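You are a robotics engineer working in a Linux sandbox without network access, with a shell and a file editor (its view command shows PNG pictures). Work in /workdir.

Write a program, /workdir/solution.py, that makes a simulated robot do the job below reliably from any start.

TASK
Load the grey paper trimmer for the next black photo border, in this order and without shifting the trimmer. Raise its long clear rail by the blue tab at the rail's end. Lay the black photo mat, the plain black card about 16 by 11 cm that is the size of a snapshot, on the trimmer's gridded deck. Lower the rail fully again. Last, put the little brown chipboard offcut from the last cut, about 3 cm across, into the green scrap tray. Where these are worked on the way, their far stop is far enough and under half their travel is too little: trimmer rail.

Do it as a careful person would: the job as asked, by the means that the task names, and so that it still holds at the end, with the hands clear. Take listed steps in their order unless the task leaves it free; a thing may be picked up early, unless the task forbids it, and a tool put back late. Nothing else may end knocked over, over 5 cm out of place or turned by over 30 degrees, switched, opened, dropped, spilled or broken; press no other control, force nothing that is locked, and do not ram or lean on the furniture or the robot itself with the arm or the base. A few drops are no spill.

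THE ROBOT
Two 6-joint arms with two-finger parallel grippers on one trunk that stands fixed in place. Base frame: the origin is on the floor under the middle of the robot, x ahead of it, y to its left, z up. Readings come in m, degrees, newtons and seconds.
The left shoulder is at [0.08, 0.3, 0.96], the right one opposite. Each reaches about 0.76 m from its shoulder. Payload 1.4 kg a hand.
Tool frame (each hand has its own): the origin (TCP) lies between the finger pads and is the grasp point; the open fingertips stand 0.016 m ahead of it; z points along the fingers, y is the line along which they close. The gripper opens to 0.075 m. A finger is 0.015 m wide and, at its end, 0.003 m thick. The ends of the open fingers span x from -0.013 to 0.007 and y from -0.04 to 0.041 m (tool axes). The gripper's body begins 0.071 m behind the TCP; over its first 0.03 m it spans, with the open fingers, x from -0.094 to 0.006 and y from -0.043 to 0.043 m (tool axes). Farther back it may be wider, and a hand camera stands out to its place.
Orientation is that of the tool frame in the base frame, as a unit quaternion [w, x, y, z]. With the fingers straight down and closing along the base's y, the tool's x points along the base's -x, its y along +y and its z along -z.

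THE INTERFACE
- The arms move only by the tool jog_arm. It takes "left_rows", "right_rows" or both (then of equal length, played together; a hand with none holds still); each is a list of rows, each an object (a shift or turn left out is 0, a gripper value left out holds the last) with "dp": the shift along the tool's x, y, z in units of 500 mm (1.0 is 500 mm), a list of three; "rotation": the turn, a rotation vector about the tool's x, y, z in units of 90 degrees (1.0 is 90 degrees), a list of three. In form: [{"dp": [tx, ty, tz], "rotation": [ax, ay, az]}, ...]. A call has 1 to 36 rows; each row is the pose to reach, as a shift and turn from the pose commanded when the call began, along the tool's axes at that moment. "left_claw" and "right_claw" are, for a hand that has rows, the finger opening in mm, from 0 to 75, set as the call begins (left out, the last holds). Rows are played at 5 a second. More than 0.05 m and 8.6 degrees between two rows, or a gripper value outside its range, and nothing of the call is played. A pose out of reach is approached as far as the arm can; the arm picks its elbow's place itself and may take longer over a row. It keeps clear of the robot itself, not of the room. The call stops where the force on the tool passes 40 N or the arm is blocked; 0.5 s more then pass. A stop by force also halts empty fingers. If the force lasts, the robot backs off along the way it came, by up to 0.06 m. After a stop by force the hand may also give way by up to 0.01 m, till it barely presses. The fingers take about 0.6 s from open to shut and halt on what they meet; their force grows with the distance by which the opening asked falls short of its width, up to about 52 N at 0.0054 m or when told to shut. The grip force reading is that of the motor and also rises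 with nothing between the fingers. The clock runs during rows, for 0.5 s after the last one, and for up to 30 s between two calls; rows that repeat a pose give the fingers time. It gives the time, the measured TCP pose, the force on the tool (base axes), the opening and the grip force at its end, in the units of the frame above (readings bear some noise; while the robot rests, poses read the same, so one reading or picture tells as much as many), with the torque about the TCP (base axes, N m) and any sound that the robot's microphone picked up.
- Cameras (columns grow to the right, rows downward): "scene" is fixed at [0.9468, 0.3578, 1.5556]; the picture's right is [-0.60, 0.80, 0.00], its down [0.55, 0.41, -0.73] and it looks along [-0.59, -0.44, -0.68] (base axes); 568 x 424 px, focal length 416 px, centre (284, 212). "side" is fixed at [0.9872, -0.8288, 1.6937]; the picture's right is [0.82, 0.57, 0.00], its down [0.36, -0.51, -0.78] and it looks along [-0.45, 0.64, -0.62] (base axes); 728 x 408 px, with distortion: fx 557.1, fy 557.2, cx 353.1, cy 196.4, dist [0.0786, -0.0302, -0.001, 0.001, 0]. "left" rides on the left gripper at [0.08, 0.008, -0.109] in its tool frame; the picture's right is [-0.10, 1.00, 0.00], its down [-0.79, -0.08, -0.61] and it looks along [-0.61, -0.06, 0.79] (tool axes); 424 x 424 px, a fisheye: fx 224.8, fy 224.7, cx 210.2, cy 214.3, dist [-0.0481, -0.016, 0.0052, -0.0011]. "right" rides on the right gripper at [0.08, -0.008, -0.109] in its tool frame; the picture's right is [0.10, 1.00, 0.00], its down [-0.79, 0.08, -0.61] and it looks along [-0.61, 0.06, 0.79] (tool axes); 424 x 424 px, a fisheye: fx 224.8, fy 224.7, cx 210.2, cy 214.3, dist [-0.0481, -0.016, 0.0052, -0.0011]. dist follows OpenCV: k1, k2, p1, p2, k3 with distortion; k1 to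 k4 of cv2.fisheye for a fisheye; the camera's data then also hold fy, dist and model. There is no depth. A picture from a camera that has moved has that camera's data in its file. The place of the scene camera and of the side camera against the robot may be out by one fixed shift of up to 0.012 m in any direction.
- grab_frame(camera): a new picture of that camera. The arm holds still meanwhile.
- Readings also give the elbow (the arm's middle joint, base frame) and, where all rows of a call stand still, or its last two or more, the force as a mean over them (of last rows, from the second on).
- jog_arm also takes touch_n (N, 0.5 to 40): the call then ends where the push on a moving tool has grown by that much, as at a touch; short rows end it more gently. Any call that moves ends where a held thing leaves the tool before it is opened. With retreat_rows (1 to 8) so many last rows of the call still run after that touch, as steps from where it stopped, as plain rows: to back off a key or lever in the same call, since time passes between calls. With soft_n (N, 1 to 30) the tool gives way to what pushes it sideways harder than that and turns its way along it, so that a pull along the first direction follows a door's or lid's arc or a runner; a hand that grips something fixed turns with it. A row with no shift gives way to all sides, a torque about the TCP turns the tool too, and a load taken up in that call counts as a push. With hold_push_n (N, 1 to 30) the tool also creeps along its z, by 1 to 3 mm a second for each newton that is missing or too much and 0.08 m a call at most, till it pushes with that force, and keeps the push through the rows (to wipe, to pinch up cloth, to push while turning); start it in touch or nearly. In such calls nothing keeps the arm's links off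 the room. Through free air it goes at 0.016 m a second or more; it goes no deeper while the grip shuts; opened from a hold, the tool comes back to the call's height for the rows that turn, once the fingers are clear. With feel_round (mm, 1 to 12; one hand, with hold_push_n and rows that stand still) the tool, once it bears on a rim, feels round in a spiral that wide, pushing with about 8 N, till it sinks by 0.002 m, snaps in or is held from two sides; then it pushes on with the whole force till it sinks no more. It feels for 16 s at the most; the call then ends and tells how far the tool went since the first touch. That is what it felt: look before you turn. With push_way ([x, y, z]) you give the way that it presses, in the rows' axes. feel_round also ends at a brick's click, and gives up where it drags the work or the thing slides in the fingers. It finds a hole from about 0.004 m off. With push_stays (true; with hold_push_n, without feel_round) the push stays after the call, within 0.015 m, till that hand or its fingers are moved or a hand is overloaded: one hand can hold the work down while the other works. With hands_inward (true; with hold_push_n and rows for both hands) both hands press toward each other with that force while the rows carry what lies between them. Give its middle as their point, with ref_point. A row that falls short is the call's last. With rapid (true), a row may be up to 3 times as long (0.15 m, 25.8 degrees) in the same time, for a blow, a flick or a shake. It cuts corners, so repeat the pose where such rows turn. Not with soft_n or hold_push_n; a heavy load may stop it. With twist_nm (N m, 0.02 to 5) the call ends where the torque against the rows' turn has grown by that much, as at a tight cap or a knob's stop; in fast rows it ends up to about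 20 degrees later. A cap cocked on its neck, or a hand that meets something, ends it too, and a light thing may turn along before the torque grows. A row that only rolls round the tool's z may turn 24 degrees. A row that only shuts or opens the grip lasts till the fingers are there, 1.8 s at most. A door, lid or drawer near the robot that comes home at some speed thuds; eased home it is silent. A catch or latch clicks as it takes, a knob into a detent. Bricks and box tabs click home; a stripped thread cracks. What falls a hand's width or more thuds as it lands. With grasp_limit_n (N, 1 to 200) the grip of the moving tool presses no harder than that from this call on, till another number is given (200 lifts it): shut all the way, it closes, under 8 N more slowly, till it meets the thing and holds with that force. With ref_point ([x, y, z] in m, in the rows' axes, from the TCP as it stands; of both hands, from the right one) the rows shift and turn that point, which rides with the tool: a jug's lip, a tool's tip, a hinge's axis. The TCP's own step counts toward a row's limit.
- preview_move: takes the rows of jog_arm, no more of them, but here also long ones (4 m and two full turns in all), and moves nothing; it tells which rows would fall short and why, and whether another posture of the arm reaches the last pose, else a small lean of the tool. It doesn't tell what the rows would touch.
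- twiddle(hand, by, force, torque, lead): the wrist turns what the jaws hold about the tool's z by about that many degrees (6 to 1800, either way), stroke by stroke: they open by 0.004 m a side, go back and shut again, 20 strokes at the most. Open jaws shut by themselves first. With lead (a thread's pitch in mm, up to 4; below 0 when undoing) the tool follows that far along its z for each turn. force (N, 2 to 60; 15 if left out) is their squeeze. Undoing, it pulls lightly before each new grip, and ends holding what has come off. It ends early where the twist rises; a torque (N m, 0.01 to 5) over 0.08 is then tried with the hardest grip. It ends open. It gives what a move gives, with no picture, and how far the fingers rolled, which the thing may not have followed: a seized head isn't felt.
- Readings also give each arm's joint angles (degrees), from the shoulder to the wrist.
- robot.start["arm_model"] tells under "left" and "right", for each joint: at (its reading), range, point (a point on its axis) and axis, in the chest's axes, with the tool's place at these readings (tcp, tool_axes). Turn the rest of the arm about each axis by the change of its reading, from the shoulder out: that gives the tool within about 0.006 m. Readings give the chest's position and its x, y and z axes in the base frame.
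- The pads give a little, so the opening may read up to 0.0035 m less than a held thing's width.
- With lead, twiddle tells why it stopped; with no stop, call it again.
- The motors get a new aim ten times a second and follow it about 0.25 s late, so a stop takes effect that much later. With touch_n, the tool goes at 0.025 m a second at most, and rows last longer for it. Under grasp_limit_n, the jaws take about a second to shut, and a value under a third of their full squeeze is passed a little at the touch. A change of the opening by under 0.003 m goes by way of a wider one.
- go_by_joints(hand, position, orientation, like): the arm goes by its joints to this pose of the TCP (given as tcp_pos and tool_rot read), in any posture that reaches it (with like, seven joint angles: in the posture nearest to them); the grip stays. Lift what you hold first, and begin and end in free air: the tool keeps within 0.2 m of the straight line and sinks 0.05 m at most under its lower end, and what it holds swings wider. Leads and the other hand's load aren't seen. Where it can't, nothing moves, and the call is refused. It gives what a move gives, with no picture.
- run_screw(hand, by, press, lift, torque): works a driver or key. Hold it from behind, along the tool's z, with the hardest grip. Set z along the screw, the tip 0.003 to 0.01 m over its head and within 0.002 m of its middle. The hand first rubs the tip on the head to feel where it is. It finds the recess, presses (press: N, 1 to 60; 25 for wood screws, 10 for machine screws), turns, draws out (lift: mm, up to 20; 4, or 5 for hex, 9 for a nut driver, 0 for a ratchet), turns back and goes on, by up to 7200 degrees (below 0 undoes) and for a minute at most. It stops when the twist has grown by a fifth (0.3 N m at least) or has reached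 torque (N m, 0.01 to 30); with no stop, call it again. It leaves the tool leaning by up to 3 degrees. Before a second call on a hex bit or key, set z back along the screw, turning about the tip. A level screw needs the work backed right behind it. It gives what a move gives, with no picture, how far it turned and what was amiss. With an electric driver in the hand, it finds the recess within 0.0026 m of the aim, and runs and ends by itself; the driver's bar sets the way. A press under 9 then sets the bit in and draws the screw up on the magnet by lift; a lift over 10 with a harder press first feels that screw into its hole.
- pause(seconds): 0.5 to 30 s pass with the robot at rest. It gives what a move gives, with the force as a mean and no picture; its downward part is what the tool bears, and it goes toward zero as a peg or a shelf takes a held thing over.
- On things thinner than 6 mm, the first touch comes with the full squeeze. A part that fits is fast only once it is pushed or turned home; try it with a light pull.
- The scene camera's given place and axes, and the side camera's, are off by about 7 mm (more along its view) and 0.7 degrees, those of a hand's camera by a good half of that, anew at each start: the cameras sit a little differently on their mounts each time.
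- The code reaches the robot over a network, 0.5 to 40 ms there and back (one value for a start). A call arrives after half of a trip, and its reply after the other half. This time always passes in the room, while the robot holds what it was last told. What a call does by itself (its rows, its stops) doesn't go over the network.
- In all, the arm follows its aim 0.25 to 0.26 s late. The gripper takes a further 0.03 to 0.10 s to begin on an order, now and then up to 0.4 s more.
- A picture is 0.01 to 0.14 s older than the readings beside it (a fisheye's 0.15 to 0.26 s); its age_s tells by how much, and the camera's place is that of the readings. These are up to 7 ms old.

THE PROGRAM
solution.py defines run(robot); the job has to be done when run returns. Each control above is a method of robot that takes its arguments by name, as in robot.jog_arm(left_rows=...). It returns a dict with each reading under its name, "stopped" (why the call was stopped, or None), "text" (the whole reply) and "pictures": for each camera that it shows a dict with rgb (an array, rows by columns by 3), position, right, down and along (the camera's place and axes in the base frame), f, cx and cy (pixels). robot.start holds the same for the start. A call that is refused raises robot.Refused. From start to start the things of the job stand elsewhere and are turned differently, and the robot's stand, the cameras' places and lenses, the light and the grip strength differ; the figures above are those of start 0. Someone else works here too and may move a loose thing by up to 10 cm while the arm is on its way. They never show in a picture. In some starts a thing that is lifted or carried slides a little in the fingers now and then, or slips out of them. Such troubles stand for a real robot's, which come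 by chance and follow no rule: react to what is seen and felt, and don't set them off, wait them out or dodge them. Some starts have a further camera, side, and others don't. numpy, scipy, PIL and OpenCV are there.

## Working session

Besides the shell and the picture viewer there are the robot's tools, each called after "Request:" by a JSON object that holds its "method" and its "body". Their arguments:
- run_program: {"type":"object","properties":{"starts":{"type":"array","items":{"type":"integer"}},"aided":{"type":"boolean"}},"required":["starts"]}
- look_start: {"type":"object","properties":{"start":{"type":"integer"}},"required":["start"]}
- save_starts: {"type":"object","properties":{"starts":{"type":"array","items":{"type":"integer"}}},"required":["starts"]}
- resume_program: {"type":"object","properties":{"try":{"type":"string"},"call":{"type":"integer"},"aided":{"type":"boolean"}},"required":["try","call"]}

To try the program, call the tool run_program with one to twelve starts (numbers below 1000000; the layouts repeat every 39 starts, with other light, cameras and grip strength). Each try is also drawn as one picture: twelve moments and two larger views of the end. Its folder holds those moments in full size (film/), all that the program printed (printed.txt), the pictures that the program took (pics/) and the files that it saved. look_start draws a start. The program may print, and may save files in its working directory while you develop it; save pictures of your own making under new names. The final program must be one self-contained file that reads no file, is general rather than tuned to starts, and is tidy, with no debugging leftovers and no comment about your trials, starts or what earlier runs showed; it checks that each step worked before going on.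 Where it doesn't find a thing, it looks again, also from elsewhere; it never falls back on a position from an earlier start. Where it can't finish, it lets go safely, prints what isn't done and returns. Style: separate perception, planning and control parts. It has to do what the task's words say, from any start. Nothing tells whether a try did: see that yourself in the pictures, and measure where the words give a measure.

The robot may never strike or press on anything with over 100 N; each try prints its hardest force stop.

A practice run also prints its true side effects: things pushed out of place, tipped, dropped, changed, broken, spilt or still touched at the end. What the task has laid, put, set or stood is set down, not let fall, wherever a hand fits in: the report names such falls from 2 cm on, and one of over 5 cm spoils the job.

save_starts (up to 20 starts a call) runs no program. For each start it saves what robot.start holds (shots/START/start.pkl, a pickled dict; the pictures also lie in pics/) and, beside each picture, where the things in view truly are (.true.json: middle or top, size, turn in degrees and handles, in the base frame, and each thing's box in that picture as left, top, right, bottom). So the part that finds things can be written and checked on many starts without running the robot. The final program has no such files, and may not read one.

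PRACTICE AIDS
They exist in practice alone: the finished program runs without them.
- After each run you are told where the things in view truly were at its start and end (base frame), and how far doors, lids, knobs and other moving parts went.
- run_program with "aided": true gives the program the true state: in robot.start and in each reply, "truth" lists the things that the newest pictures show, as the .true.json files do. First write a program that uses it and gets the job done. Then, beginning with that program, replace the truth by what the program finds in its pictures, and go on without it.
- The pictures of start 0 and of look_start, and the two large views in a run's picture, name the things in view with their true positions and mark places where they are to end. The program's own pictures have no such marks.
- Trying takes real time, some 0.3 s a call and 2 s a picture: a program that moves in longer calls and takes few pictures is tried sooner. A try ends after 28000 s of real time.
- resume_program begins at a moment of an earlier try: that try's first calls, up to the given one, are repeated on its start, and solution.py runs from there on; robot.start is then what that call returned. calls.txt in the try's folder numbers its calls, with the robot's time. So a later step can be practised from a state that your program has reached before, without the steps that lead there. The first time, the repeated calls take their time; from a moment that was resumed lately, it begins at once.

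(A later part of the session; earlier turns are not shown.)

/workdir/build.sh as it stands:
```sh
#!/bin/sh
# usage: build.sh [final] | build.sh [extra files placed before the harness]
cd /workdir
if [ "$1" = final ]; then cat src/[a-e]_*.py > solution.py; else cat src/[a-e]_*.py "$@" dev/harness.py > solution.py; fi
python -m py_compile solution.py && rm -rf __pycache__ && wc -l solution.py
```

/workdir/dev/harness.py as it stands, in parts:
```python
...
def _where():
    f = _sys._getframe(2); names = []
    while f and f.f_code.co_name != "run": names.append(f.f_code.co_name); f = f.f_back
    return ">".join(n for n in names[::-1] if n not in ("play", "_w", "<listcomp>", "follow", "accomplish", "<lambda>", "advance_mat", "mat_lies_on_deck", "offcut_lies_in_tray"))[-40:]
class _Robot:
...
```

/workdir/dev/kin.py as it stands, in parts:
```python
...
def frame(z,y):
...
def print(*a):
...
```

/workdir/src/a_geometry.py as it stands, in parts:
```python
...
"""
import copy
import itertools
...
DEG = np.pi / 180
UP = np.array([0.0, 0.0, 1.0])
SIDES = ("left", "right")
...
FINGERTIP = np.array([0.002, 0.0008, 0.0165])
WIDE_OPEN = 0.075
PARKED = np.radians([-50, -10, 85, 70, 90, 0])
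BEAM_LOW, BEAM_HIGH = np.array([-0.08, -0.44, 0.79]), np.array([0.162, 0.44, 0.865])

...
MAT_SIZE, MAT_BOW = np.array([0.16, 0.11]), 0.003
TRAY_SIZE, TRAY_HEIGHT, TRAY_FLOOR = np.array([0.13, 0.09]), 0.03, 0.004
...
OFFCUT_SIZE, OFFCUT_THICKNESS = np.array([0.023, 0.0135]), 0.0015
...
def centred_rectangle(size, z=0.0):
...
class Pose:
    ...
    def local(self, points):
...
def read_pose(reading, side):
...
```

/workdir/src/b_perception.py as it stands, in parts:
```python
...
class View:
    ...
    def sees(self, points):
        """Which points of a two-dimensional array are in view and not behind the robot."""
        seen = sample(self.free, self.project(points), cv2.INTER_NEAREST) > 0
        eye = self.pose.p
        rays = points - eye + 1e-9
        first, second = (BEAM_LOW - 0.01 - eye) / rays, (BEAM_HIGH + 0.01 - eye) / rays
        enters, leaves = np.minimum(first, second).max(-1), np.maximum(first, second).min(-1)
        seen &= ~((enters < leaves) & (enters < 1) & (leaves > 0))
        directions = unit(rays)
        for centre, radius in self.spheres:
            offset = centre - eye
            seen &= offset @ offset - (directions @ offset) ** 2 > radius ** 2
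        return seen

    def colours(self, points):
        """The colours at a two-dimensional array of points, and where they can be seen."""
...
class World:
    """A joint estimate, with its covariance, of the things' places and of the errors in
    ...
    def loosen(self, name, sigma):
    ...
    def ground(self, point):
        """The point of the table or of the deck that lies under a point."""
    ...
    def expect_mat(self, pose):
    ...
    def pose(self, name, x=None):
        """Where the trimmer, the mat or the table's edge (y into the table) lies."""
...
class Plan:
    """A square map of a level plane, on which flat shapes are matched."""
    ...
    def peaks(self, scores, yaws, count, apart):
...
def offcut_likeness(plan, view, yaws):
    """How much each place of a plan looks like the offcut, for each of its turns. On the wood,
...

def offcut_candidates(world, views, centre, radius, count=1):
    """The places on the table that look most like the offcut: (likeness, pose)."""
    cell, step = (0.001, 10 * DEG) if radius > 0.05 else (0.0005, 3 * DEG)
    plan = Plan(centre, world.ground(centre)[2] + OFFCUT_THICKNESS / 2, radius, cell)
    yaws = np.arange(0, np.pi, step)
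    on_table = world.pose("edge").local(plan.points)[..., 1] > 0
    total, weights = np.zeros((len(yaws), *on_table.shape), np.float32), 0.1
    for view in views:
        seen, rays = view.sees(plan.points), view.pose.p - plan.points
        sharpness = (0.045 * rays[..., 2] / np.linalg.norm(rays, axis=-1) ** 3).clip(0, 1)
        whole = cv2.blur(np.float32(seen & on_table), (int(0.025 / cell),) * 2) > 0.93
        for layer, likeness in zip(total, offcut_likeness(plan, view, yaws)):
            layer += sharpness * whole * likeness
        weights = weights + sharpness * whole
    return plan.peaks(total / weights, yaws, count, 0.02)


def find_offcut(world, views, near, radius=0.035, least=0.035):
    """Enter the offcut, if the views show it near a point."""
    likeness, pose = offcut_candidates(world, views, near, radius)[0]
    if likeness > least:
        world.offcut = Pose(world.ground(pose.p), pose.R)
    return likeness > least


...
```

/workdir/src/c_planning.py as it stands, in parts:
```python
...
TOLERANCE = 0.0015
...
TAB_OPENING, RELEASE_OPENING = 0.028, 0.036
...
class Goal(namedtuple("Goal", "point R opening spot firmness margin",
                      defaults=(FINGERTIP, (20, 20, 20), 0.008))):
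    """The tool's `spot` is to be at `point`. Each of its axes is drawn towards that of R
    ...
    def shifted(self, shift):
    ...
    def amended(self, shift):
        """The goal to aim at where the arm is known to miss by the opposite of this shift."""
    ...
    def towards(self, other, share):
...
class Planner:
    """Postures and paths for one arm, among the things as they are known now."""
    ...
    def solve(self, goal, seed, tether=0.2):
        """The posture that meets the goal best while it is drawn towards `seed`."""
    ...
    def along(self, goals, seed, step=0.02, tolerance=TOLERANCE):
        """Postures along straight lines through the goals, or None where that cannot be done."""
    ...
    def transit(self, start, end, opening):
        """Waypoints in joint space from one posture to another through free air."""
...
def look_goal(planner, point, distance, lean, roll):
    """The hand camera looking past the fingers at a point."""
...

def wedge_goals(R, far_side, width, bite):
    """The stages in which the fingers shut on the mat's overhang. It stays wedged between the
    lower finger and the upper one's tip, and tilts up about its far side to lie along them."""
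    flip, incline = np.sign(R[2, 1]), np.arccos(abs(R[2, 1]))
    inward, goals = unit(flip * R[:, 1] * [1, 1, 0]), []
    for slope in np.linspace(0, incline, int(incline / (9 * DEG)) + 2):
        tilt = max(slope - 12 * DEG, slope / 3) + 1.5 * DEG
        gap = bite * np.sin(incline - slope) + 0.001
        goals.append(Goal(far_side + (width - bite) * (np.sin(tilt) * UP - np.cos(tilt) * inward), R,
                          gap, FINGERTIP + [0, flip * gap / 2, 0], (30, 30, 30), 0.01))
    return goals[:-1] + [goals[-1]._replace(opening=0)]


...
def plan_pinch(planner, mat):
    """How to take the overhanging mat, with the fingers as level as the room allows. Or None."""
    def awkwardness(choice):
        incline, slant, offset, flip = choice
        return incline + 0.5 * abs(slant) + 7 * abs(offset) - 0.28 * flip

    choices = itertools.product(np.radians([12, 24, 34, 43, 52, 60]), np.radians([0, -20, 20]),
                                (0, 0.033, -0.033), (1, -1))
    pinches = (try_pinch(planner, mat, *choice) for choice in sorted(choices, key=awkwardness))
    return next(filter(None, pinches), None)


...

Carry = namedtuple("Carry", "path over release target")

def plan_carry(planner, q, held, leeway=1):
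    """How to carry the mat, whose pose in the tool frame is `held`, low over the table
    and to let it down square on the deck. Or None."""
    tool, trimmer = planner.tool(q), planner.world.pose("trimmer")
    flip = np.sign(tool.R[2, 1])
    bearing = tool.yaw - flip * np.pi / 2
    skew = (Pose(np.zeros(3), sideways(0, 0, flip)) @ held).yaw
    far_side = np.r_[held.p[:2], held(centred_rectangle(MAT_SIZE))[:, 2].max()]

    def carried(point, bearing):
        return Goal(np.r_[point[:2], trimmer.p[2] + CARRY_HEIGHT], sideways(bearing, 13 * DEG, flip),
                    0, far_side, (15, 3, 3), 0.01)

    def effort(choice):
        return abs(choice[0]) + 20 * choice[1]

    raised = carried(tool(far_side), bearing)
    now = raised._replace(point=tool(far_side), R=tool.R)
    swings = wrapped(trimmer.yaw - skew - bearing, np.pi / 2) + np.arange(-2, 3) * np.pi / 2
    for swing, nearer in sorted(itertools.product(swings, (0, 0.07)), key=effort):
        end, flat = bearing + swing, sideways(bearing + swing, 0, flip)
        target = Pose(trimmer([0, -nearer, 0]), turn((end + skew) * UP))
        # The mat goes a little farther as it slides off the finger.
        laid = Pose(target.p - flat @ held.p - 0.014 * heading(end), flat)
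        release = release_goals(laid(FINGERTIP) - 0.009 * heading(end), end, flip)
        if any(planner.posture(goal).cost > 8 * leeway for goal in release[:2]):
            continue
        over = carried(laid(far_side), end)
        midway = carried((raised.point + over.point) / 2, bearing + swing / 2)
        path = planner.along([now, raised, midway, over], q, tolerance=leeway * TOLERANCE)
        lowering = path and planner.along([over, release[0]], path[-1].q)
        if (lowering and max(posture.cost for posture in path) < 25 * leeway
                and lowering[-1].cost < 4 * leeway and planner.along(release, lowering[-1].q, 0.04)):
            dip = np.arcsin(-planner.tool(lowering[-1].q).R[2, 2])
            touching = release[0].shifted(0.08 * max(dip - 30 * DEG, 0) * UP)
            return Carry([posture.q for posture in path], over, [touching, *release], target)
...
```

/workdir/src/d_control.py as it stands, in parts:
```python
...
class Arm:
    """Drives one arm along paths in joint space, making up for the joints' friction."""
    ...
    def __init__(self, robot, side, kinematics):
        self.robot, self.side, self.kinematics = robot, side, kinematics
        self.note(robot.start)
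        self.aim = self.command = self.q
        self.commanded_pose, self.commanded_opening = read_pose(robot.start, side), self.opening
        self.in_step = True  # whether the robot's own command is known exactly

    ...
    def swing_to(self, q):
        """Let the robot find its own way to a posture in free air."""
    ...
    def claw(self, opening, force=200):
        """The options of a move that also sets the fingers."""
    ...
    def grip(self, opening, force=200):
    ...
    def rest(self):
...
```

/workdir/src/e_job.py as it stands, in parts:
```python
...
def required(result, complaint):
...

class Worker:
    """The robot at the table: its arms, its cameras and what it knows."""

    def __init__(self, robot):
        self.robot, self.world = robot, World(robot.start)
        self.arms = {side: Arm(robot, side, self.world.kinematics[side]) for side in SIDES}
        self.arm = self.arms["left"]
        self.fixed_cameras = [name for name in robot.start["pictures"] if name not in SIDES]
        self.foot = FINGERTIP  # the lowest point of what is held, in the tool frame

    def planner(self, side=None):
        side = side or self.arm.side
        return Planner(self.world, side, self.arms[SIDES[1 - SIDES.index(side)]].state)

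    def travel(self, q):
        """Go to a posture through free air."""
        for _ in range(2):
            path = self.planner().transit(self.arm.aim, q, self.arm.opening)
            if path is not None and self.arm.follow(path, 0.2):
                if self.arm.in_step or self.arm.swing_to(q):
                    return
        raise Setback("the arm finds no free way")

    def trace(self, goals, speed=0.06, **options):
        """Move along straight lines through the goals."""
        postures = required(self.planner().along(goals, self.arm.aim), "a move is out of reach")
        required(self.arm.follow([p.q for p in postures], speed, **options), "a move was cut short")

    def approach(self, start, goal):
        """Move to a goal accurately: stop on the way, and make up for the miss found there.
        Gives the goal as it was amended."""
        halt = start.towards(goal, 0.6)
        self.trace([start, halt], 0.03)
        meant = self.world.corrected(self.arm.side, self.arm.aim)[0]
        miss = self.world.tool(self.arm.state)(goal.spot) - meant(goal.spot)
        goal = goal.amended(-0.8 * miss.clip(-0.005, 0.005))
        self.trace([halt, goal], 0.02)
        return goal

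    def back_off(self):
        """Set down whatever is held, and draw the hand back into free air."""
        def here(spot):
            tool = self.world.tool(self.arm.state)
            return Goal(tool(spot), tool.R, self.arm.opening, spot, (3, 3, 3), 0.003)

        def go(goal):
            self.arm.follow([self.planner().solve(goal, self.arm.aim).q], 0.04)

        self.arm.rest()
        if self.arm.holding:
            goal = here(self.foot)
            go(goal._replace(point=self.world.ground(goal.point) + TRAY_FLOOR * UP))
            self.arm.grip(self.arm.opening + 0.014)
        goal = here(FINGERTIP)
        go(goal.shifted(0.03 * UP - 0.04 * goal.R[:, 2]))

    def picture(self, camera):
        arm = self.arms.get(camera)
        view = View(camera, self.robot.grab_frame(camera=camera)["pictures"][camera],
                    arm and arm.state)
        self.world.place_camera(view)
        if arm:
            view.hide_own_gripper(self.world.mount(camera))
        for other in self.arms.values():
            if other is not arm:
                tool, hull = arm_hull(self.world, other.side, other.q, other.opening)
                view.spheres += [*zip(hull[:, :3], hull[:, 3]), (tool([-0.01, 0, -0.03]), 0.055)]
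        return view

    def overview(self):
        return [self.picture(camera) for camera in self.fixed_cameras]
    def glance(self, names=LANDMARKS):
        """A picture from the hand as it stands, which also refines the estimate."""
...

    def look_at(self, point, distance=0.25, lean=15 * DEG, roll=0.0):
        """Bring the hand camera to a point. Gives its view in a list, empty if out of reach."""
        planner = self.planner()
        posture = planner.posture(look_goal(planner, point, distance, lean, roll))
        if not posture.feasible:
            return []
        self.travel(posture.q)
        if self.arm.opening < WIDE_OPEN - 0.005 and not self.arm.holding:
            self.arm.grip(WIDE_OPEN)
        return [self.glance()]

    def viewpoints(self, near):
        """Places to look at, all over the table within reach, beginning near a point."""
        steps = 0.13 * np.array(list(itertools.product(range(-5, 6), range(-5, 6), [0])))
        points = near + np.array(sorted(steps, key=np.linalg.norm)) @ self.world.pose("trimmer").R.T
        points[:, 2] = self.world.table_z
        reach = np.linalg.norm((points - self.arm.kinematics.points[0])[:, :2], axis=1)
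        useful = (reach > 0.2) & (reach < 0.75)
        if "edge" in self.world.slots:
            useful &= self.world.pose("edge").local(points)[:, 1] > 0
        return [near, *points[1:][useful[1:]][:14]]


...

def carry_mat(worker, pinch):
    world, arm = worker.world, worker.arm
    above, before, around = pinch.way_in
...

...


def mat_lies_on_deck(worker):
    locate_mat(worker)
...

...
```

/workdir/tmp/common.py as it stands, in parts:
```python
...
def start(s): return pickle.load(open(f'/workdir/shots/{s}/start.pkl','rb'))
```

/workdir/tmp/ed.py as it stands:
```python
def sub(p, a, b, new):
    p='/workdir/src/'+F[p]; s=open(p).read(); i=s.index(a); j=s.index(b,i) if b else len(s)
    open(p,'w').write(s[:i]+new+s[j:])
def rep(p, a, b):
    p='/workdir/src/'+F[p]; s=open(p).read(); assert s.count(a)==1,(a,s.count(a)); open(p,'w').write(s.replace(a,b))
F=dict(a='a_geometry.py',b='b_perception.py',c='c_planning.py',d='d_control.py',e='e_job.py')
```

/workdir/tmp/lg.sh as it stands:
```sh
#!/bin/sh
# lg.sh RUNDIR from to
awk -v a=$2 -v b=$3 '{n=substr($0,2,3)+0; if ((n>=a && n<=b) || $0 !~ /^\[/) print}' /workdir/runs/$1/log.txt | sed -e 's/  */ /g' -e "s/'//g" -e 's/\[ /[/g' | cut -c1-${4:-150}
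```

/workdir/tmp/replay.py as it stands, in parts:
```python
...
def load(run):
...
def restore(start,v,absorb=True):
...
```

```bash
cd /workdir/tmp && python - <<'E'
from ed import *
rep('c','(0, 0.033, -0.033), (1, -1))','(0, 0.017, 0.033, -0.033), (1, -1))')
E
cat > t11.py <<'E'
from replay import *
st,vs=load('016_start6'); p=np.array([0.146,0.483,0.761]); tiles=[]
for v in vs:
    if v['n']>150 or 'edge' not in v['world']['slots'] and v['n']>8 or v['n']<5: continue
    W,V=restore(st,v)
    if not V.sees(p[None,None])[0,0]: continue
    if 'edge' not in W.slots: W=restore(st,vs[20])[0]
    c=offcut_candidates(W,[V],p,0.035)[0]; d=np.linalg.norm(V.pose.p-p)
    print(v['n'],v['name'],round(d,2),round(c[0],3),(c[1].p-p)[:2]*1e3)
    if d<0.33:
        pl=Plan(p,0.761,0.06,0.0005); rgb,seen=V.colours(pl.points); im=(rgb*170).clip(0,255).astype(np.uint8); im[~seen]//=2; cv2.putText(im,str(v['n']),(5,20),0,.6,(255,255,0)); tiles.append(im)
cv2.imwrite('a.png',np.hstack(tiles[:6])[...,::-1])
E
python t11.py; grep "offcut_cand" ../runs/016_start6/log.txt | head -12 | sed -e 's/  */ /g' | cut -c1-170
```

```text
5 scene 1.63 0.006 [-19.   2.]
6 side 1.0 0.021 [-2.5  4.5]
23 scene 1.62 0.007 [-4.  -0.5]
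24 side 1.01 0.021 [-3.   4.5]
40 scene 1.62 0.006 [-6.   1.5]
41 side 1.01 0.022 [-3.   2.5]
45 left 0.18 0.043 [-3.  1.]
79 scene 1.62 0.006 [-3.5  3. ]
80 side 1.01 0.021 [-4.5  3. ]
96 scene 1.62 0.007 [-4.5 -1. ]
97 side 1.01 0.022 [-4.5  2.5]
99 left 0.22 0.06 [-4.   0.5]
100 scene 1.62 0.006 [-7.  1.]
103 left 0.18 0.065 [-5.5  2.5]
107 left 0.21 0.052 [-4.  -0.5]
113 left 0.22 0.06 [-3.  -0.5]
114 scene 1.62 0.006 [-7.  1.]
121 left 0.21 0.054 [-3.  2.]
123 left 0.19 0.067 [-5. -1.]
127 left 0.22 0.059 [-3.5  1.5]
128 scene 1.62 0.007 [-7.  1.]
133 left 0.19 0.058 [-19. -35.]
137 left 0.21 0.052 [-3.  0.]
143 left 0.22 0.055 [-3.   1.5]
144 scene 1.62 0.006 [-7.   1.5]
[ 18 34] offcut_candidates => ((0.010, P[-203.9 -97. ] 0)) 1.0s
[103 273] offcut_candidates => ((0.063, P[-325.7 97.2] 50), (0.020, P[-259.5 65.7] 170), (0.019, P[-351. 137.1] 170)) 1.6s
[107 281] offcut_candidates => ((0.052, P[-323.7 95.8] 57)) 2.1s
[109 288] offcut_candidates => ((0.039, P[-304.9 129.8] 165)) 1.1s
[117 300] offcut_candidates => ((0.028, P[-353. 137.5] 170), (0.024, P[-511.4 188.3] 170), (0.022, P[-333. 138.6] 160)) 2.1s
[121 310] offcut_candidates => ((0.054, P[-318.3 102.7] 150)) 2.3s
[123 320] offcut_candidates => ((0.067, P[-324.7 94.7] 66)) 1.0s
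[131 334] offcut_candidates => ((0.024, P[-512.3 188.4] 170), (0.021, P[-268.4 65.2] 170), (0.018, P[-237.6 86.4] 0)) 1.5s
[133 338] offcut_candidates => ((0.054, P[-324.7 95.7] 50), (0.027, P[-519.4 335.3] 120), (0.026, P[-511.3 189.4] 170)) 1.9s
[137 347] offcut_candidates => ((0.052, P[-322.7 95.7] 57)) 2.3s
[139 353] offcut_candidates => ((0.038, P[-303.9 130.3] 174)) 1.0s
[147 364] offcut_candidates => ((0.029, P[-345. 137.1] 170), (0.029, P[-510.3 187.9] 170), (0.018, P[-523.5 218.9] 0)) 2.0s
```

View /workdir/tmp/a.png

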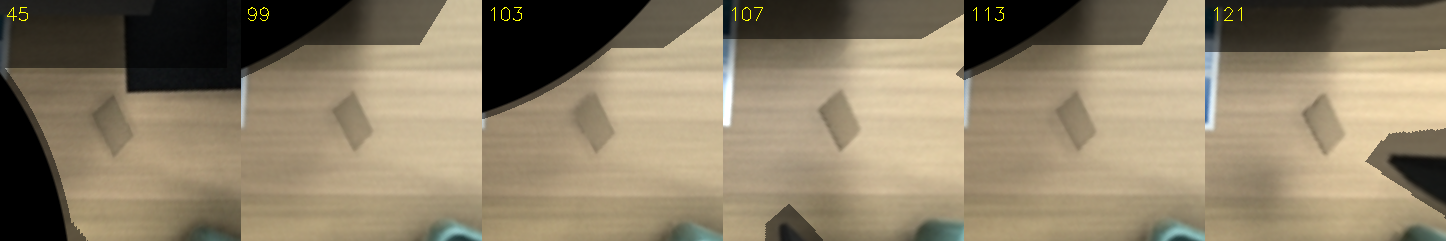

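```bash
cd /workdir/tmp && ./lg.sh 016_start6 107 111; ./lg.sh 016_start6 121 123; cat > t11.py <<'E'
from replay import *
st,vs=load('016_start6'); p=np.array([0.146,0.483,0.761]); tiles=[]
for v in vs:
    if v['n'] not in (109,123): continue
    W,V=restore(st,v); pl=Plan(p,0.761,0.106,0.0005); rgb,seen=V.colours(pl.points); im=(rgb*170).clip(0,255).astype(np.uint8); im[~seen]//=2; tiles+=[v['pic']['rgb'],im[:424]]; print(V.pose.p*1e3)
cv2.imwrite('a.png',np.hstack(tiles)[...,::-1])
E
python t11.py
```

```text
[107 281] absorb left tmef -> tmef [-0.1 -0. -0.1]
[107 281] offcut_candidates => ((0.052, P[-323.7 95.8] 57)) 2.1s
[107 281] plan_pick => (1.080, [-1.1 0.1 2.4 0.7 1.6 -0.1], G90) 1.7s
[108 288] bin_offcut>pick_offcut>travel l tip [-323.2 95.9 47.9] miss [0.7 -0.5 -0.2] F [-0.2, 2.3, -1.8] w 75.0 0.1 
[109 288] absorb left tmef -> tmf [0. -0.1 -0.1]
[109 288] offcut_candidates => ((0.039, P[-304.9 129.8] 165)) 1.1s
[109 288] SETBACK the offcut has been moved
[111 294] back_off>go l tip [-322.7 95.2 117.9] miss [0.6 -0.2 0.1] F [0.6, -0.1, -3.1] w 75.0 0.1 
[121 310] absorb left tmef -> tmef [-0. 0. -0.]
[121 310] offcut_candidates => ((0.054, P[-318.3 102.7] 150)) 2.3s
[121 310] plan_pick => (1.080, [-1.3 0. 2.5 0.7 1.6 1.3], G90) 2.1s
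[122 320] bin_offcut>pick_offcut>travel l tip [-317.1 102.4 49. ] miss [0.7 -0.7 1. ] F [1.0, 3.2, -0.3] w 75.0 0.1 
[123 320] absorb left tmef -> f [-0. -0. 0.]
[123 320] offcut_candidates => ((0.067, P[-324.7 94.7] 66)) 1.0s
[123 320] SETBACK the offcut has been moved
[ 98.2 419.2 938.9]
[214.3 448.3 940. ]
```

View /workdir/tmp/a.png

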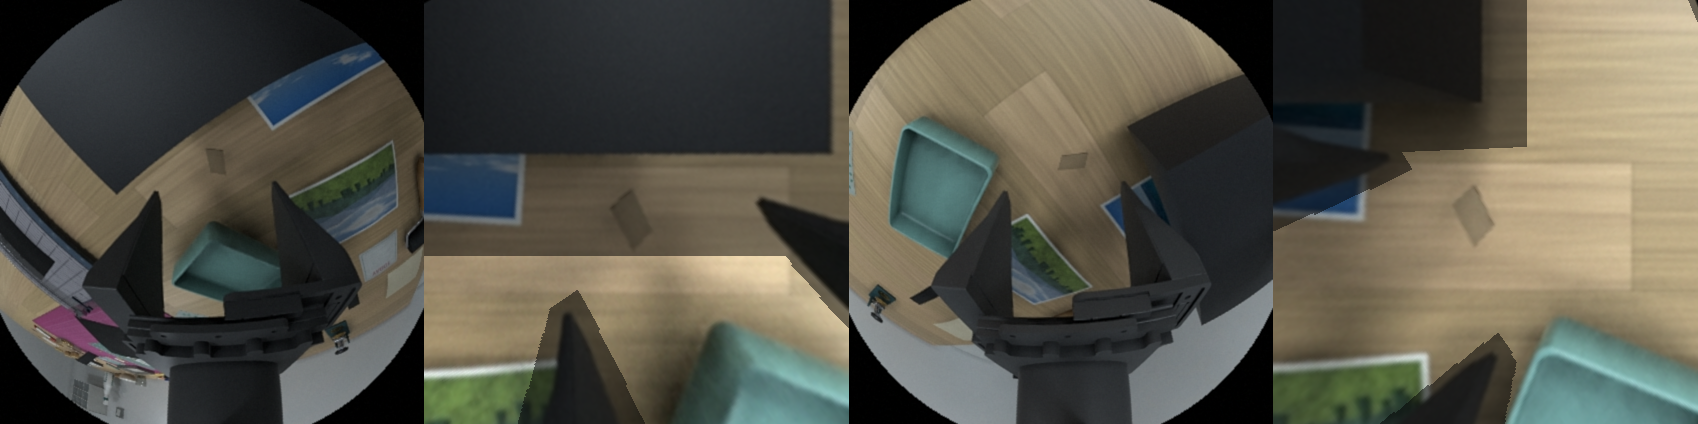

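```bash
cd /workdir/tmp && ./lg.sh 016_start6 116 121 | grep -v absorb; cat > t11.py <<'E'
from replay import *
st,vs=load('016_start6'); p=np.array([0.146,0.483,0.761]); tiles=[]
for v in vs:
    if v['n'] not in (117,119,121): continue
    W,V=restore(st,v); pl=Plan(p,0.761,0.106,0.0005); rgb,seen=V.colours(pl.points); im=(rgb*170).clip(0,255).astype(np.uint8); im[~seen]//=2; tiles+=[im[:424]]; print(V.pose.p*1e3, W.pose('trimmer')([-0.353,0.1375,0])*1e3)
cv2.imwrite('a.png',np.hstack(tiles)[...,::-1])
E
python t11.py
```

```text
[116 300] pick_offcut>locate_offcut>look_at>travel l tip [-330. 110.4 80.7] miss [-0.6 -0.6 0.9] F [1.9, 2.6, -0.3] w 75.0 0.1 
[117 300] offcut_candidates => ((0.028, P[-353. 137.5] 170), (0.024, P[-511.4 188.3] 170), (0.022, P[-333. 138.6] 160)) 2.1s
[118 305] pick_offcut>locate_offcut>look_at>travel l tip [-352.8 125.1 55.4] miss [1.4 -0.6 -1. ] F [1.2, 0.4, 0.4] w 75.0 0.0 
[120 310] pick_offcut>locate_offcut>look_at>travel l tip [-357.8 130.6 56.2] miss [0.4 -1.9 -0.9] F [-1.6, -0.9, -0.8] w 75.0 0.0 
[121 310] offcut_candidates => ((0.054, P[-318.3 102.7] 150)) 2.3s
[121 310] plan_pick => (1.080, [-1.3 0. 2.5 0.7 1.6 1.3], G90) 2.1s
[ 76.3 419.9 956.6] [113.1 524.6 781.2]
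[130.5 419.2 934.2] [113.1 524.6 781.2]
[ 45.5 460.1 942.2] [113.1 524.6 781.2]
```

```bash
cd /workdir/tmp && cat > e4.py <<'E'
from ed import *
rep('a','-0.44, 0.79]), np.array([0.162, 0.44,','-0.435, 0.79]), np.array([0.162, 0.435,')
rep('b','(BEAM_LOW - 0.01 - eye) / rays, (BEAM_HIGH + 0.01 - eye) / rays','(BEAM_LOW - 0.003 - eye) / rays, (BEAM_HIGH + 0.003 - eye) / rays')
sub('b','def offcut_candidates(','def find_offcut(','''def offcut_candidates(world, views, centre, radius, count=1):
    """The places on the table that look most like the offcut: (likeness, pose)."""
    cell, step = (0.001, 10 * DEG) if radius > 0.05 else (0.0005, 3 * DEG)
    plan = Plan(centre, world.ground(centre)[2] + OFFCUT_THICKNESS / 2, radius + 0.012, cell)
    yaws = np.arange(0, np.pi, step)
    on_table = world.pose("edge").local(plan.points)[..., 1] > 0
    total, weights = np.zeros((len(yaws), *on_table.shape), np.float32), 0.1
    for view in views:
        seen, rays = np.float32(view.sees(plan.points) & on_table), view.pose.p - plan.points
        sharpness = (0.045 * rays[..., 2] / np.linalg.norm(rays, axis=-1) ** 3).clip(0, 1)
        whole = cv2.blur(seen, (int(0.025 / cell),) * 2, borderType=cv2.BORDER_CONSTANT) > 0.93
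        for layer, likeness in zip(total, offcut_likeness(plan, view, yaws)):
            layer += sharpness * whole * likeness
        weights = weights + sharpness * whole
    return plan.peaks(total / weights, yaws, count, 0.02)


''')
rep('b','near, radius=0.035, least','near, radius=0.025, least')
sub('e','class Worker:','    def picture(','''class Worker:
    """The robot at the table: its arms, its cameras and what it knows."""

    def __init__(self, robot):
        self.robot, self.world = robot, World(robot.start)
        self.arms = {side: Arm(robot, side, self.world.kinematics[side]) for side in SIDES}
        self.arm, self.idle_arm = self.arms["left"], self.arms["right"]
        self.fixed_cameras = [name for name in robot.start["pictures"] if name not in SIDES]
        self.troubles = (Setback, robot.Refused)
        self.foot = FINGERTIP  # the lowest point of what is held, in the tool frame

    def planner(self):
        return Planner(self.world, self.arm.side, self.idle_arm.state)

    def follow(self, path, speed, **options):
        required(self.arm.follow(path, speed, **options), "a move was cut short")

    def travel(self, q):
        """Go to a posture through free air."""
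        path = self.planner().transit(self.arm.aim, q, self.arm.opening)
        self.follow(required(path, "the arm finds no free way"), 0.2)
        if not self.arm.in_step:
            self.arm.swing_to(q)

    def trace(self, goals, speed=0.06, **options):
        """Move along straight lines through the goals."""
        postures = self.planner().along(goals, self.arm.aim, tolerance=3 * TOLERANCE)
        required(postures, "a move is out of reach")
        self.follow([posture.q for posture in postures], speed, **options)

    def approach(self, start, goal):
        """Move to a goal accurately: stop on the way, and make up for the miss found there.
        Gives the goal as it was amended."""
        halt = start.towards(goal, 0.6)
        self.trace([start, halt], 0.03)
        meant = self.planner().tool(self.arm.aim)
        miss = self.world.tool(self.arm.state)(goal.spot) - meant(goal.spot)
        goal = goal.amended(-0.8 * miss.clip(-0.005, 0.005))
        self.trace([halt, goal], 0.02)
        return goal

    def back_off(self):
        """Set down whatever is held, let go, and draw the hand back into free air."""
        def here(spot):
            tool = self.world.tool(self.arm.state)
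            return Goal(tool(spot), tool.R, self.arm.opening, spot, (3, 3, 3), 0.003)

        def go(goal):
            self.arm.follow([self.planner().solve(goal, self.arm.aim, tether=1).q], 0.04)

        with contextlib.suppress(*self.troubles):
            self.arm.rest()
            if self.arm.holding:
                goal = here(self.foot)
                drop = goal.point[2] - self.world.ground(goal.point)[2] - TRAY_FLOOR
                go(goal.shifted(-max(drop, 0) * UP))
            if self.arm.opening > self.arm.commanded_opening:
                self.arm.grip(self.arm.opening + 0.014)
            goal = here(FINGERTIP)
            go(goal.shifted(-0.04 * goal.R[:, 2]))
            go(here(FINGERTIP).shifted(0.03 * UP))

''')
sub('e','    def look_at(','    def viewpoints(','''    def look_at(self, point, distance=0.25, lean=15 * DEG, roll=0.0):
        """Bring the hand camera to a point. Gives its view in a list, empty if out of reach."""
        planner = self.planner()
        posture = planner.posture(look_goal(planner, point, distance, lean, roll))
        if not posture.feasible or not planner.transit(self.arm.aim, posture.q, self.arm.opening):
            return []
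        self.travel(posture.q)
        if not self.arm.holding:
            self.arm.grip(WIDE_OPEN)
        return [self.glance()]

''')
rep('d','read_pose(robot.start, side), self.opening','read_pose(robot.start, side), WIDE_OPEN')
rep('a','import copy','import contextlib\nimport copy')
sub('e','def carry_mat(','def mat_lies_on_deck','''def pinch_mat(worker, pinch):
    arm, (above, before, around) = worker.arm, pinch.way_in
    arm.grip(around.opening)
    worker.travel(pinch.q)
    worker.glance()
    worker.trace([above, before], 0.05)
    worker.glance()
    worker.world.loosen("mat", [0.005, 0.005, 0.05])
    amendment = worker.approach(before, around).point - around.point
    arm.grip(pinch.stages[0].opening, 30)
    for stage in pinch.stages[1:]:
        worker.trace([stage.amended(amendment)], **arm.claw(stage.opening, 30))
    arm.rest()
    required(arm.holding, "the fingers missed the mat")
    required(arm.opening < 0.004, "the fingers caught more than the mat")


def carry_mat(worker, held):
    arm = worker.arm
    worker.foot = far_side(held)
    carry = required(plan_carry(worker.planner(), arm.aim, held, 1.5), "the deck is out of reach")
    worker.follow(carry.path, 0.06)
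    required(arm.holding, "the mat slipped out of the fingers")
    worker.world.expect_mat(carry.target)
    touching = worker.approach(carry.over, carry.release[0])
    arm.grip(RELEASE_OPENING)
    worker.trace([touching, *carry.release[1:]], 0.05)


''')
rep('e','''        carry_mat(worker, pinch)
''','''        pinch_mat(worker, pinch)
        carry_mat(worker, pinch.held)
''')
rep('c','''    far_side = np.r_[held.p[:2], held(centred_rectangle(MAT_SIZE))[:, 2].max()]
''','''    foot = far_side(held)
''')
rep('c','0, far_side, (15','0, foot, (15'); rep('c','carried(tool(far_side)','carried(tool(foot)'); rep('c','point=tool(far_side)','point=tool(foot)'); rep('c','laid(far_side)','laid(foot)')
rep('c','Carry = namedtuple','''def far_side(held):
    """The middle of the held mat's far side, in the tool frame."""
    return np.r_[held.p[:2], held(centred_rectangle(MAT_SIZE))[:, 2].max()]


Carry = namedtuple''')
rep('c','def wedge_goals(R, far_side,','def wedge_goals(R, pivot,'); rep('c','Goal(far_side + (width','Goal(pivot + (width')
E
python e4.py; cd ..; sed -i 's/not in ("play", "_w"/not in ("play", "go", "_w"/' dev/harness.py; ./build.sh
```

```text
1803 solution.py
```

Request:
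{"method": "run_program", "body": {"starts": [6,15,8,21], "aided": true}}

```text
start 6: the program ran to its end; ended at 312 s after 129 calls; force stops 0; side effects: none; picture: runs/018_start6/film.png
truly, at the start (base frame, m): trimmer rail middle [0.522, 0.37, 0.774], turned to -0.0 degrees (shut 0.0, open 100.0); black photo mat middle [0.23, 0.41, 0.762], its own corners [[0.148, 0.358, 0.76], [0.308, 0.352, 0.76], [0.312, 0.462, 0.76], [0.152, 0.468, 0.76]], 100% lying open; trimmer deck top [0.467, 0.38, 0.771], turned 0.0 degrees; chipboard offcut middle [0.146, 0.483, 0.761], turned 60.0 degrees; green scrap tray middle [0.202, 0.605, 0.775], turned -68.0 degrees; swing-out ruler middle [0.357, 0.395, 0.768], turned to 0.0 degrees (shut 0.0, open 90.0); paper trimmer middle [0.462, 0.384, 0.77], turned 0.0 degrees; width stop middle [0.48, 0.545, 0.779], slid to 0.0 (shut 0.0, open 0.09); beach snapshot middle [0.02, 0.43, 0.762], its own corners [[-0.052, 0.374, 0.76], [0.099, 0.384, 0.76], [0.092, 0.486, 0.76], [-0.059, 0.476, 0.761]], 100% lying open; fern card middle [0.35, 0.718, 0.763], its own corners [[0.343, 0.655, 0.76], [0.409, 0.693, 0.763], [0.358, 0.781, 0.762], [0.292, 0.743, 0.76]], 100% lying open
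truly, at the end (base frame, m): trimmer rail middle [0.523, 0.37, 0.774], turned to 0.0 degrees (shut 0.0, open 100.0); black photo mat middle [0.466, 0.306, 0.77], its own corners [[0.544, 0.363, 0.771], [0.384, 0.358, 0.771], [0.388, 0.248, 0.768], [0.548, 0.253, 0.768]], 100% lying open; trimmer deck top [0.467, 0.38, 0.771], turned 0.0 degrees; chipboard offcut middle [0.199, 0.598, 0.765], turned 61.0 degrees; green scrap tray middle [0.202, 0.605, 0.775], turned -68.0 degrees; swing-out ruler middle [0.358, 0.394, 0.768], turned to 0.0 degrees (shut 0.0, open 90.0); width stop middle [0.48, 0.545, 0.779], slid to 0.0 (shut 0.0, open 0.09); hills snapshot middle [0.05, 0.605, 0.762], its own corners [[-0.028, 0.558, 0.76], [0.123, 0.55, 0.76], [0.128, 0.652, 0.76], [-0.023, 0.66, 0.76]], 100% lying open; fern card middle [0.35, 0.718, 0.763], its own corners [[0.343, 0.655, 0.76], [0.409, 0.693, 0.763], [0.358, 0.781, 0.762], [0.292, 0.743, 0.76]], 100% lying open; beach snapshot middle [0.02, 0.43, 0.762], its own corners [[-0.052, 0.374, 0.76], [0.099, 0.384, 0.76], [0.092, 0.486, 0.76], [-0.059, 0.476, 0.761]], 100% lying open; paper trimmer middle [0.463, 0.384, 0.77], turned 0.0 degrees
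truly, parts that move: trimmer rail turns from 0 (shut) to 100 (open) degrees: -0 at the start, -0 to 99.1 on the way, 0 at the end; swing-out ruler turns from 0 (shut) to 90 (open) degrees: 0 at the start, 0 to 0 on the way, 0 at the end; width stop slides from 0 (shut) to 90 (open) mm: 0 at the start, 0 to 0 on the way, 0 at the end; rubber roller turns from 0 (shut) to 360 (open) degrees: -0.1 at the start, -0.1 to -0.1 on the way, -0.1 at the end

start 15: the program ran to its end; ended at 619 s after 182 calls; force stops 0; side effects: none; picture: runs/018_start15/film.png
truly, at the start (base frame, m): trimmer rail middle [0.472, 0.42, 0.774], turned to -0.0 degrees (shut 0.0, open 100.0); black photo mat middle [0.18, 0.46, 0.762], its own corners [[0.098, 0.408, 0.76], [0.258, 0.402, 0.76], [0.262, 0.512, 0.76], [0.102, 0.518, 0.76]], 100% lying open; trimmer deck top [0.417, 0.43, 0.771], turned 0.0 degrees; chipboard offcut middle [0.034, 0.555, 0.761], turned -35.0 degrees; green scrap tray middle [0.182, 0.654, 0.775], turned 174.0 degrees; fern card middle [0.3, 0.768, 0.763], its own corners [[0.293, 0.705, 0.76], [0.359, 0.743, 0.763], [0.308, 0.831, 0.762], [0.242, 0.793, 0.76]], 100% lying open; hills snapshot middle [0.0, 0.655, 0.762], its own corners [[-0.078, 0.608, 0.76], [0.073, 0.6, 0.76], [0.078, 0.702, 0.76], [-0.073, 0.71, 0.76]], 100% lying open; swing-out ruler middle [0.307, 0.445, 0.768], turned to 0.0 degrees (shut 0.0, open 90.0); width stop middle [0.43, 0.595, 0.779], slid to 0.0 (shut 0.0, open 0.09); black feather die-cut middle [0.35, 0.822, 0.763], turned 20.0 degrees; beach snapshot middle [-0.03, 0.48, 0.762], its own corners [[-0.102, 0.424, 0.76], [0.049, 0.434, 0.76], [0.042, 0.536, 0.76], [-0.109, 0.526, 0.761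]], 100% lying open; narrow black mat middle [0.035, 0.86, 0.761], its own corners [[0.024, 0.755, 0.76], [0.053, 0.756, 0.76], [0.046, 0.965, 0.76], [0.017, 0.964, 0.76]], 100% lying open; black compass die-cut middle [0.367, 0.852, 0.763], turned -3.0 degrees; black wheel die-cut middle [0.354, 0.885, 0.763], turned 0.0 degrees; paper trimmer middle [0.412, 0.434, 0.77], turned 0.0 degrees; black arrow die-cut middle [0.341, 0.906, 0.763], turned 50.0 degrees
truly, at the end (base frame, m): trimmer rail middle [0.472, 0.42, 0.774], turned to 0.1 degrees (shut 0.0, open 100.0); black photo mat middle [0.417, 0.354, 0.77], its own corners [[0.494, 0.412, 0.771], [0.335, 0.405, 0.771], [0.34, 0.295, 0.768], [0.5, 0.303, 0.768]], 100% lying open; trimmer deck top [0.417, 0.43, 0.771], turned 0.0 degrees; chipboard offcut middle [0.179, 0.652, 0.765], turned -57.0 degrees; green scrap tray middle [0.182, 0.654, 0.775], turned 175.0 degrees; swing-out ruler middle [0.307, 0.445, 0.768], turned to 0.0 degrees (shut 0.0, open 90.0); width stop middle [0.43, 0.595, 0.779], slid to 0.0 (shut 0.0, open 0.09); paper trimmer middle [0.413, 0.434, 0.77], turned 0.0 degrees; fern card middle [0.3, 0.768, 0.763], its own corners [[0.293, 0.705, 0.76], [0.359, 0.743, 0.763], [0.308, 0.831, 0.762], [0.242, 0.793, 0.76]], 100% lying open
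truly, parts that move: trimmer rail turns from 0 (shut) to 100 (open) degrees: -0 at the start, -0 to 99.2 on the way, 0.1 at the end; swing-out ruler turns from 0 (shut) to 90 (open) degrees: 0 at the start, 0 to 0 on the way, 0 at the end; width stop slides from 0 (shut) to 90 (open) mm: 0 at the start, 0 to 0 on the way, 0 at the end; rubber roller turns from 0 (shut) to 360 (open) degrees: -0.1 at the start, -0.1 to -0.1 on the way, -0.1 at the end

start 8: the program ran to its end; ended at 338 s after 141 calls; force stops 0; side effects: none; picture: runs/018_start8/film.png
truly, at the start (base frame, m): trimmer rail middle [0.631, -0.037, 0.774], turned to -0.0 degrees (shut 0.0, open 100.0); black photo mat middle [0.453, 0.198, 0.762], its own corners [[0.358, 0.219, 0.76], [0.467, 0.102, 0.76], [0.547, 0.177, 0.76], [0.438, 0.294, 0.76]], 100% lying open; trimmer deck top [0.599, 0.009, 0.771], turned -45.0 degrees; chipboard offcut middle [0.616, 0.282, 0.761], turned -5.0 degrees; green scrap tray middle [0.556, 0.346, 0.775], turned 39.0 degrees; beach snapshot middle [0.318, 0.361, 0.762], its own corners [[0.227, 0.372, 0.76], [0.342, 0.272, 0.76], [0.409, 0.349, 0.76], [0.294, 0.449, 0.761]], 100% lying open; hills snapshot middle [0.463, 0.463, 0.762], its own corners [[0.375, 0.485, 0.76], [0.476, 0.373, 0.76], [0.552, 0.441, 0.76], [0.45, 0.554, 0.76]], 100% lying open; swing-out ruler middle [0.532, 0.098, 0.768], turned to 0.0 degrees (shut 0.0, open 90.0); rubber brayer middle [0.424, 0.601, 0.772], turned -42.0 degrees; journal card middle [0.548, 0.598, 0.761], its own corners [[0.486, 0.585, 0.76], [0.542, 0.534, 0.76], [0.61, 0.61, 0.76], [0.554, 0.661, 0.76]], 100% lying open; paper trimmer middle [0.598, 0.015, 0.77], turned -45.0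 degrees; fern card middle [0.756, 0.331, 0.763], its own corners [[0.706, 0.291, 0.76], [0.779, 0.272, 0.763], [0.805, 0.37, 0.762], [0.732, 0.39, 0.76]], 100% lying open; rubber roller middle [0.474, 0.658, 0.776], turned to -0.1 degrees (shut 0.0, open 360.0); narrow black mat middle [0.633, 0.583, 0.761], its own corners [[0.551, 0.516, 0.76], [0.572, 0.497, 0.76], [0.715, 0.65, 0.76], [0.694, 0.67, 0.76]], 100% lying open; width stop middle [0.725, 0.117, 0.779], slid to 0.0 (shut 0.0, open 0.09)
truly, at the end (base frame, m): trimmer rail middle [0.782, 0.115, 0.97], turned to 100.0 degrees (shut 0.0, open 100.0); black photo mat middle [0.602, 0.005, 0.774], its own corners [[0.617, 0.101, 0.773], [0.507, -0.015, 0.769], [0.587, -0.091, 0.769], [0.697, 0.025, 0.774]], 100% lying open; trimmer deck top [0.6, 0.007, 0.771], turned -44.0 degrees; chipboard offcut middle [0.616, 0.282, 0.761], turned -5.0 degrees; green scrap tray middle [0.556, 0.346, 0.775], turned 39.0 degrees; paper trimmer middle [0.599, 0.013, 0.77], turned -44.0 degrees; swing-out ruler middle [0.532, 0.095, 0.768], turned to 0.0 degrees (shut 0.0, open 90.0); width stop middle [0.724, 0.116, 0.779], slid to 0.0 (shut 0.0, open 0.09)
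truly, parts that move: trimmer rail turns from 0 (shut) to 100 (open) degrees: -0 at the start, -0 to 100 on the way, 100 at the end; swing-out ruler turns from 0 (shut) to 90 (open) degrees: 0 at the start, 0 to 0 on the way, 0 at the end; rubber roller turns from 0 (shut) to 360 (open) degrees: -0.1 at the start, -0.1 to -0.1 on the way, -0.1 at the end; width stop slides from 0 (shut) to 90 (open) mm: 0 at the start, 0 to 0 on the way, 0 at the end
Not done: lower the rail
Not done: put the offcut into the tray
Stopped because a move is out of reach

start 21: the program ran to its end; ended at 322 s after 130 calls; force stops 0; side effects: none; picture: runs/018_start21/film.png
truly, at the start (base frame, m): trimmer rail middle [0.522, 0.42, 0.774], turned to -0.0 degrees (shut 0.0, open 100.0); black photo mat middle [0.23, 0.46, 0.762], its own corners [[0.148, 0.408, 0.76], [0.308, 0.402, 0.76], [0.312, 0.512, 0.76], [0.152, 0.518, 0.76]], 100% lying open; trimmer deck top [0.467, 0.43, 0.771], turned 0.0 degrees; chipboard offcut middle [0.088, 0.583, 0.761], turned 56.0 degrees; green scrap tray middle [0.253, 0.605, 0.775], turned -126.0 degrees; hills snapshot middle [0.05, 0.655, 0.762], its own corners [[-0.028, 0.608, 0.76], [0.123, 0.6, 0.76], [0.128, 0.702, 0.76], [-0.023, 0.71, 0.76]], 100% lying open; fern card middle [0.35, 0.768, 0.763], its own corners [[0.343, 0.705, 0.76], [0.409, 0.743, 0.763], [0.358, 0.831, 0.762], [0.292, 0.793, 0.76]], 100% lying open; beach snapshot middle [0.02, 0.48, 0.762], its own corners [[-0.052, 0.424, 0.76], [0.099, 0.434, 0.76], [0.092, 0.536, 0.76], [-0.059, 0.526, 0.761]], 100% lying open; swing-out ruler middle [0.357, 0.445, 0.768], turned to 0.0 degrees (shut 0.0, open 90.0); journal card middle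 [0.015, 0.81, 0.761], its own corners [[-0.021, 0.757, 0.76], [0.055, 0.761, 0.76], [0.05, 0.863, 0.76], [-0.026, 0.859, 0.76]], 100% lying open; narrow black mat middle [0.085, 0.86, 0.761], its own corners [[0.074, 0.755, 0.76], [0.103, 0.756, 0.76], [0.096, 0.965, 0.76], [0.067, 0.964, 0.76]], 100% lying open; rubber brayer middle [-0.076, 0.725, 0.772], turned 3.0 degrees; width stop middle [0.48, 0.595, 0.779], slid to 0.0 (shut 0.0, open 0.09); rubber roller middle [-0.08, 0.8, 0.776], turned to -0.1 degrees (shut 0.0, open 360.0); black compass die-cut middle [0.417, 0.852, 0.763], turned -3.0 degrees; paper trimmer middle [0.462, 0.434, 0.77], turned 0.0 degrees
truly, at the end (base frame, m): trimmer rail middle [0.522, 0.42, 0.774], turned to 0.1 degrees (shut 0.0, open 100.0); black photo mat middle [0.466, 0.429, 0.772], its own corners [[0.393, 0.365, 0.77], [0.552, 0.385, 0.77], [0.538, 0.494, 0.773], [0.38, 0.474, 0.773]], 100% lying open; trimmer deck top [0.467, 0.43, 0.771], turned 0.0 degrees; chipboard offcut middle [0.254, 0.607, 0.765], turned 21.0 degrees; green scrap tray middle [0.253, 0.605, 0.775], turned -126.0 degrees; swing-out ruler middle [0.357, 0.445, 0.768], turned to 0.0 degrees (shut 0.0, open 90.0); width stop middle [0.48, 0.595, 0.779], slid to 0.0 (shut 0.0, open 0.09); paper trimmer middle [0.463, 0.434, 0.77], turned 0.0 degrees; beach snapshot middle [0.02, 0.48, 0.762], its own corners [[-0.052, 0.424, 0.76], [0.099, 0.434, 0.76], [0.092, 0.536, 0.76], [-0.059, 0.526, 0.761]], 100% lying open; hills snapshot middle [0.05, 0.655, 0.762], its own corners [[-0.028, 0.608, 0.76], [0.123, 0.6, 0.76], [0.129, 0.702, 0.76], [-0.023, 0.71, 0.76]], 100% lying open; fern card middle [0.35, 0.768, 0.763], its own corners [[0.343, 0.705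, 0.76], [0.409, 0.743, 0.763], [0.358, 0.831, 0.762], [0.292, 0.793, 0.76]], 100% lying open
truly, parts that move: trimmer rail turns from 0 (shut) to 100 (open) degrees: -0 at the start, -0 to 99.7 on the way, 0.1 at the end; swing-out ruler turns from 0 (shut) to 90 (open) degrees: 0 at the start, 0 to 0 on the way, 0 at the end; width stop slides from 0 (shut) to 90 (open) mm: 0 at the start, 0 to 0 on the way, 0 at the end; rubber roller turns from 0 (shut) to 360 (open) degrees: -0.1 at the start, -0.1 to -0.1 on the way, -0.1 at the end
```

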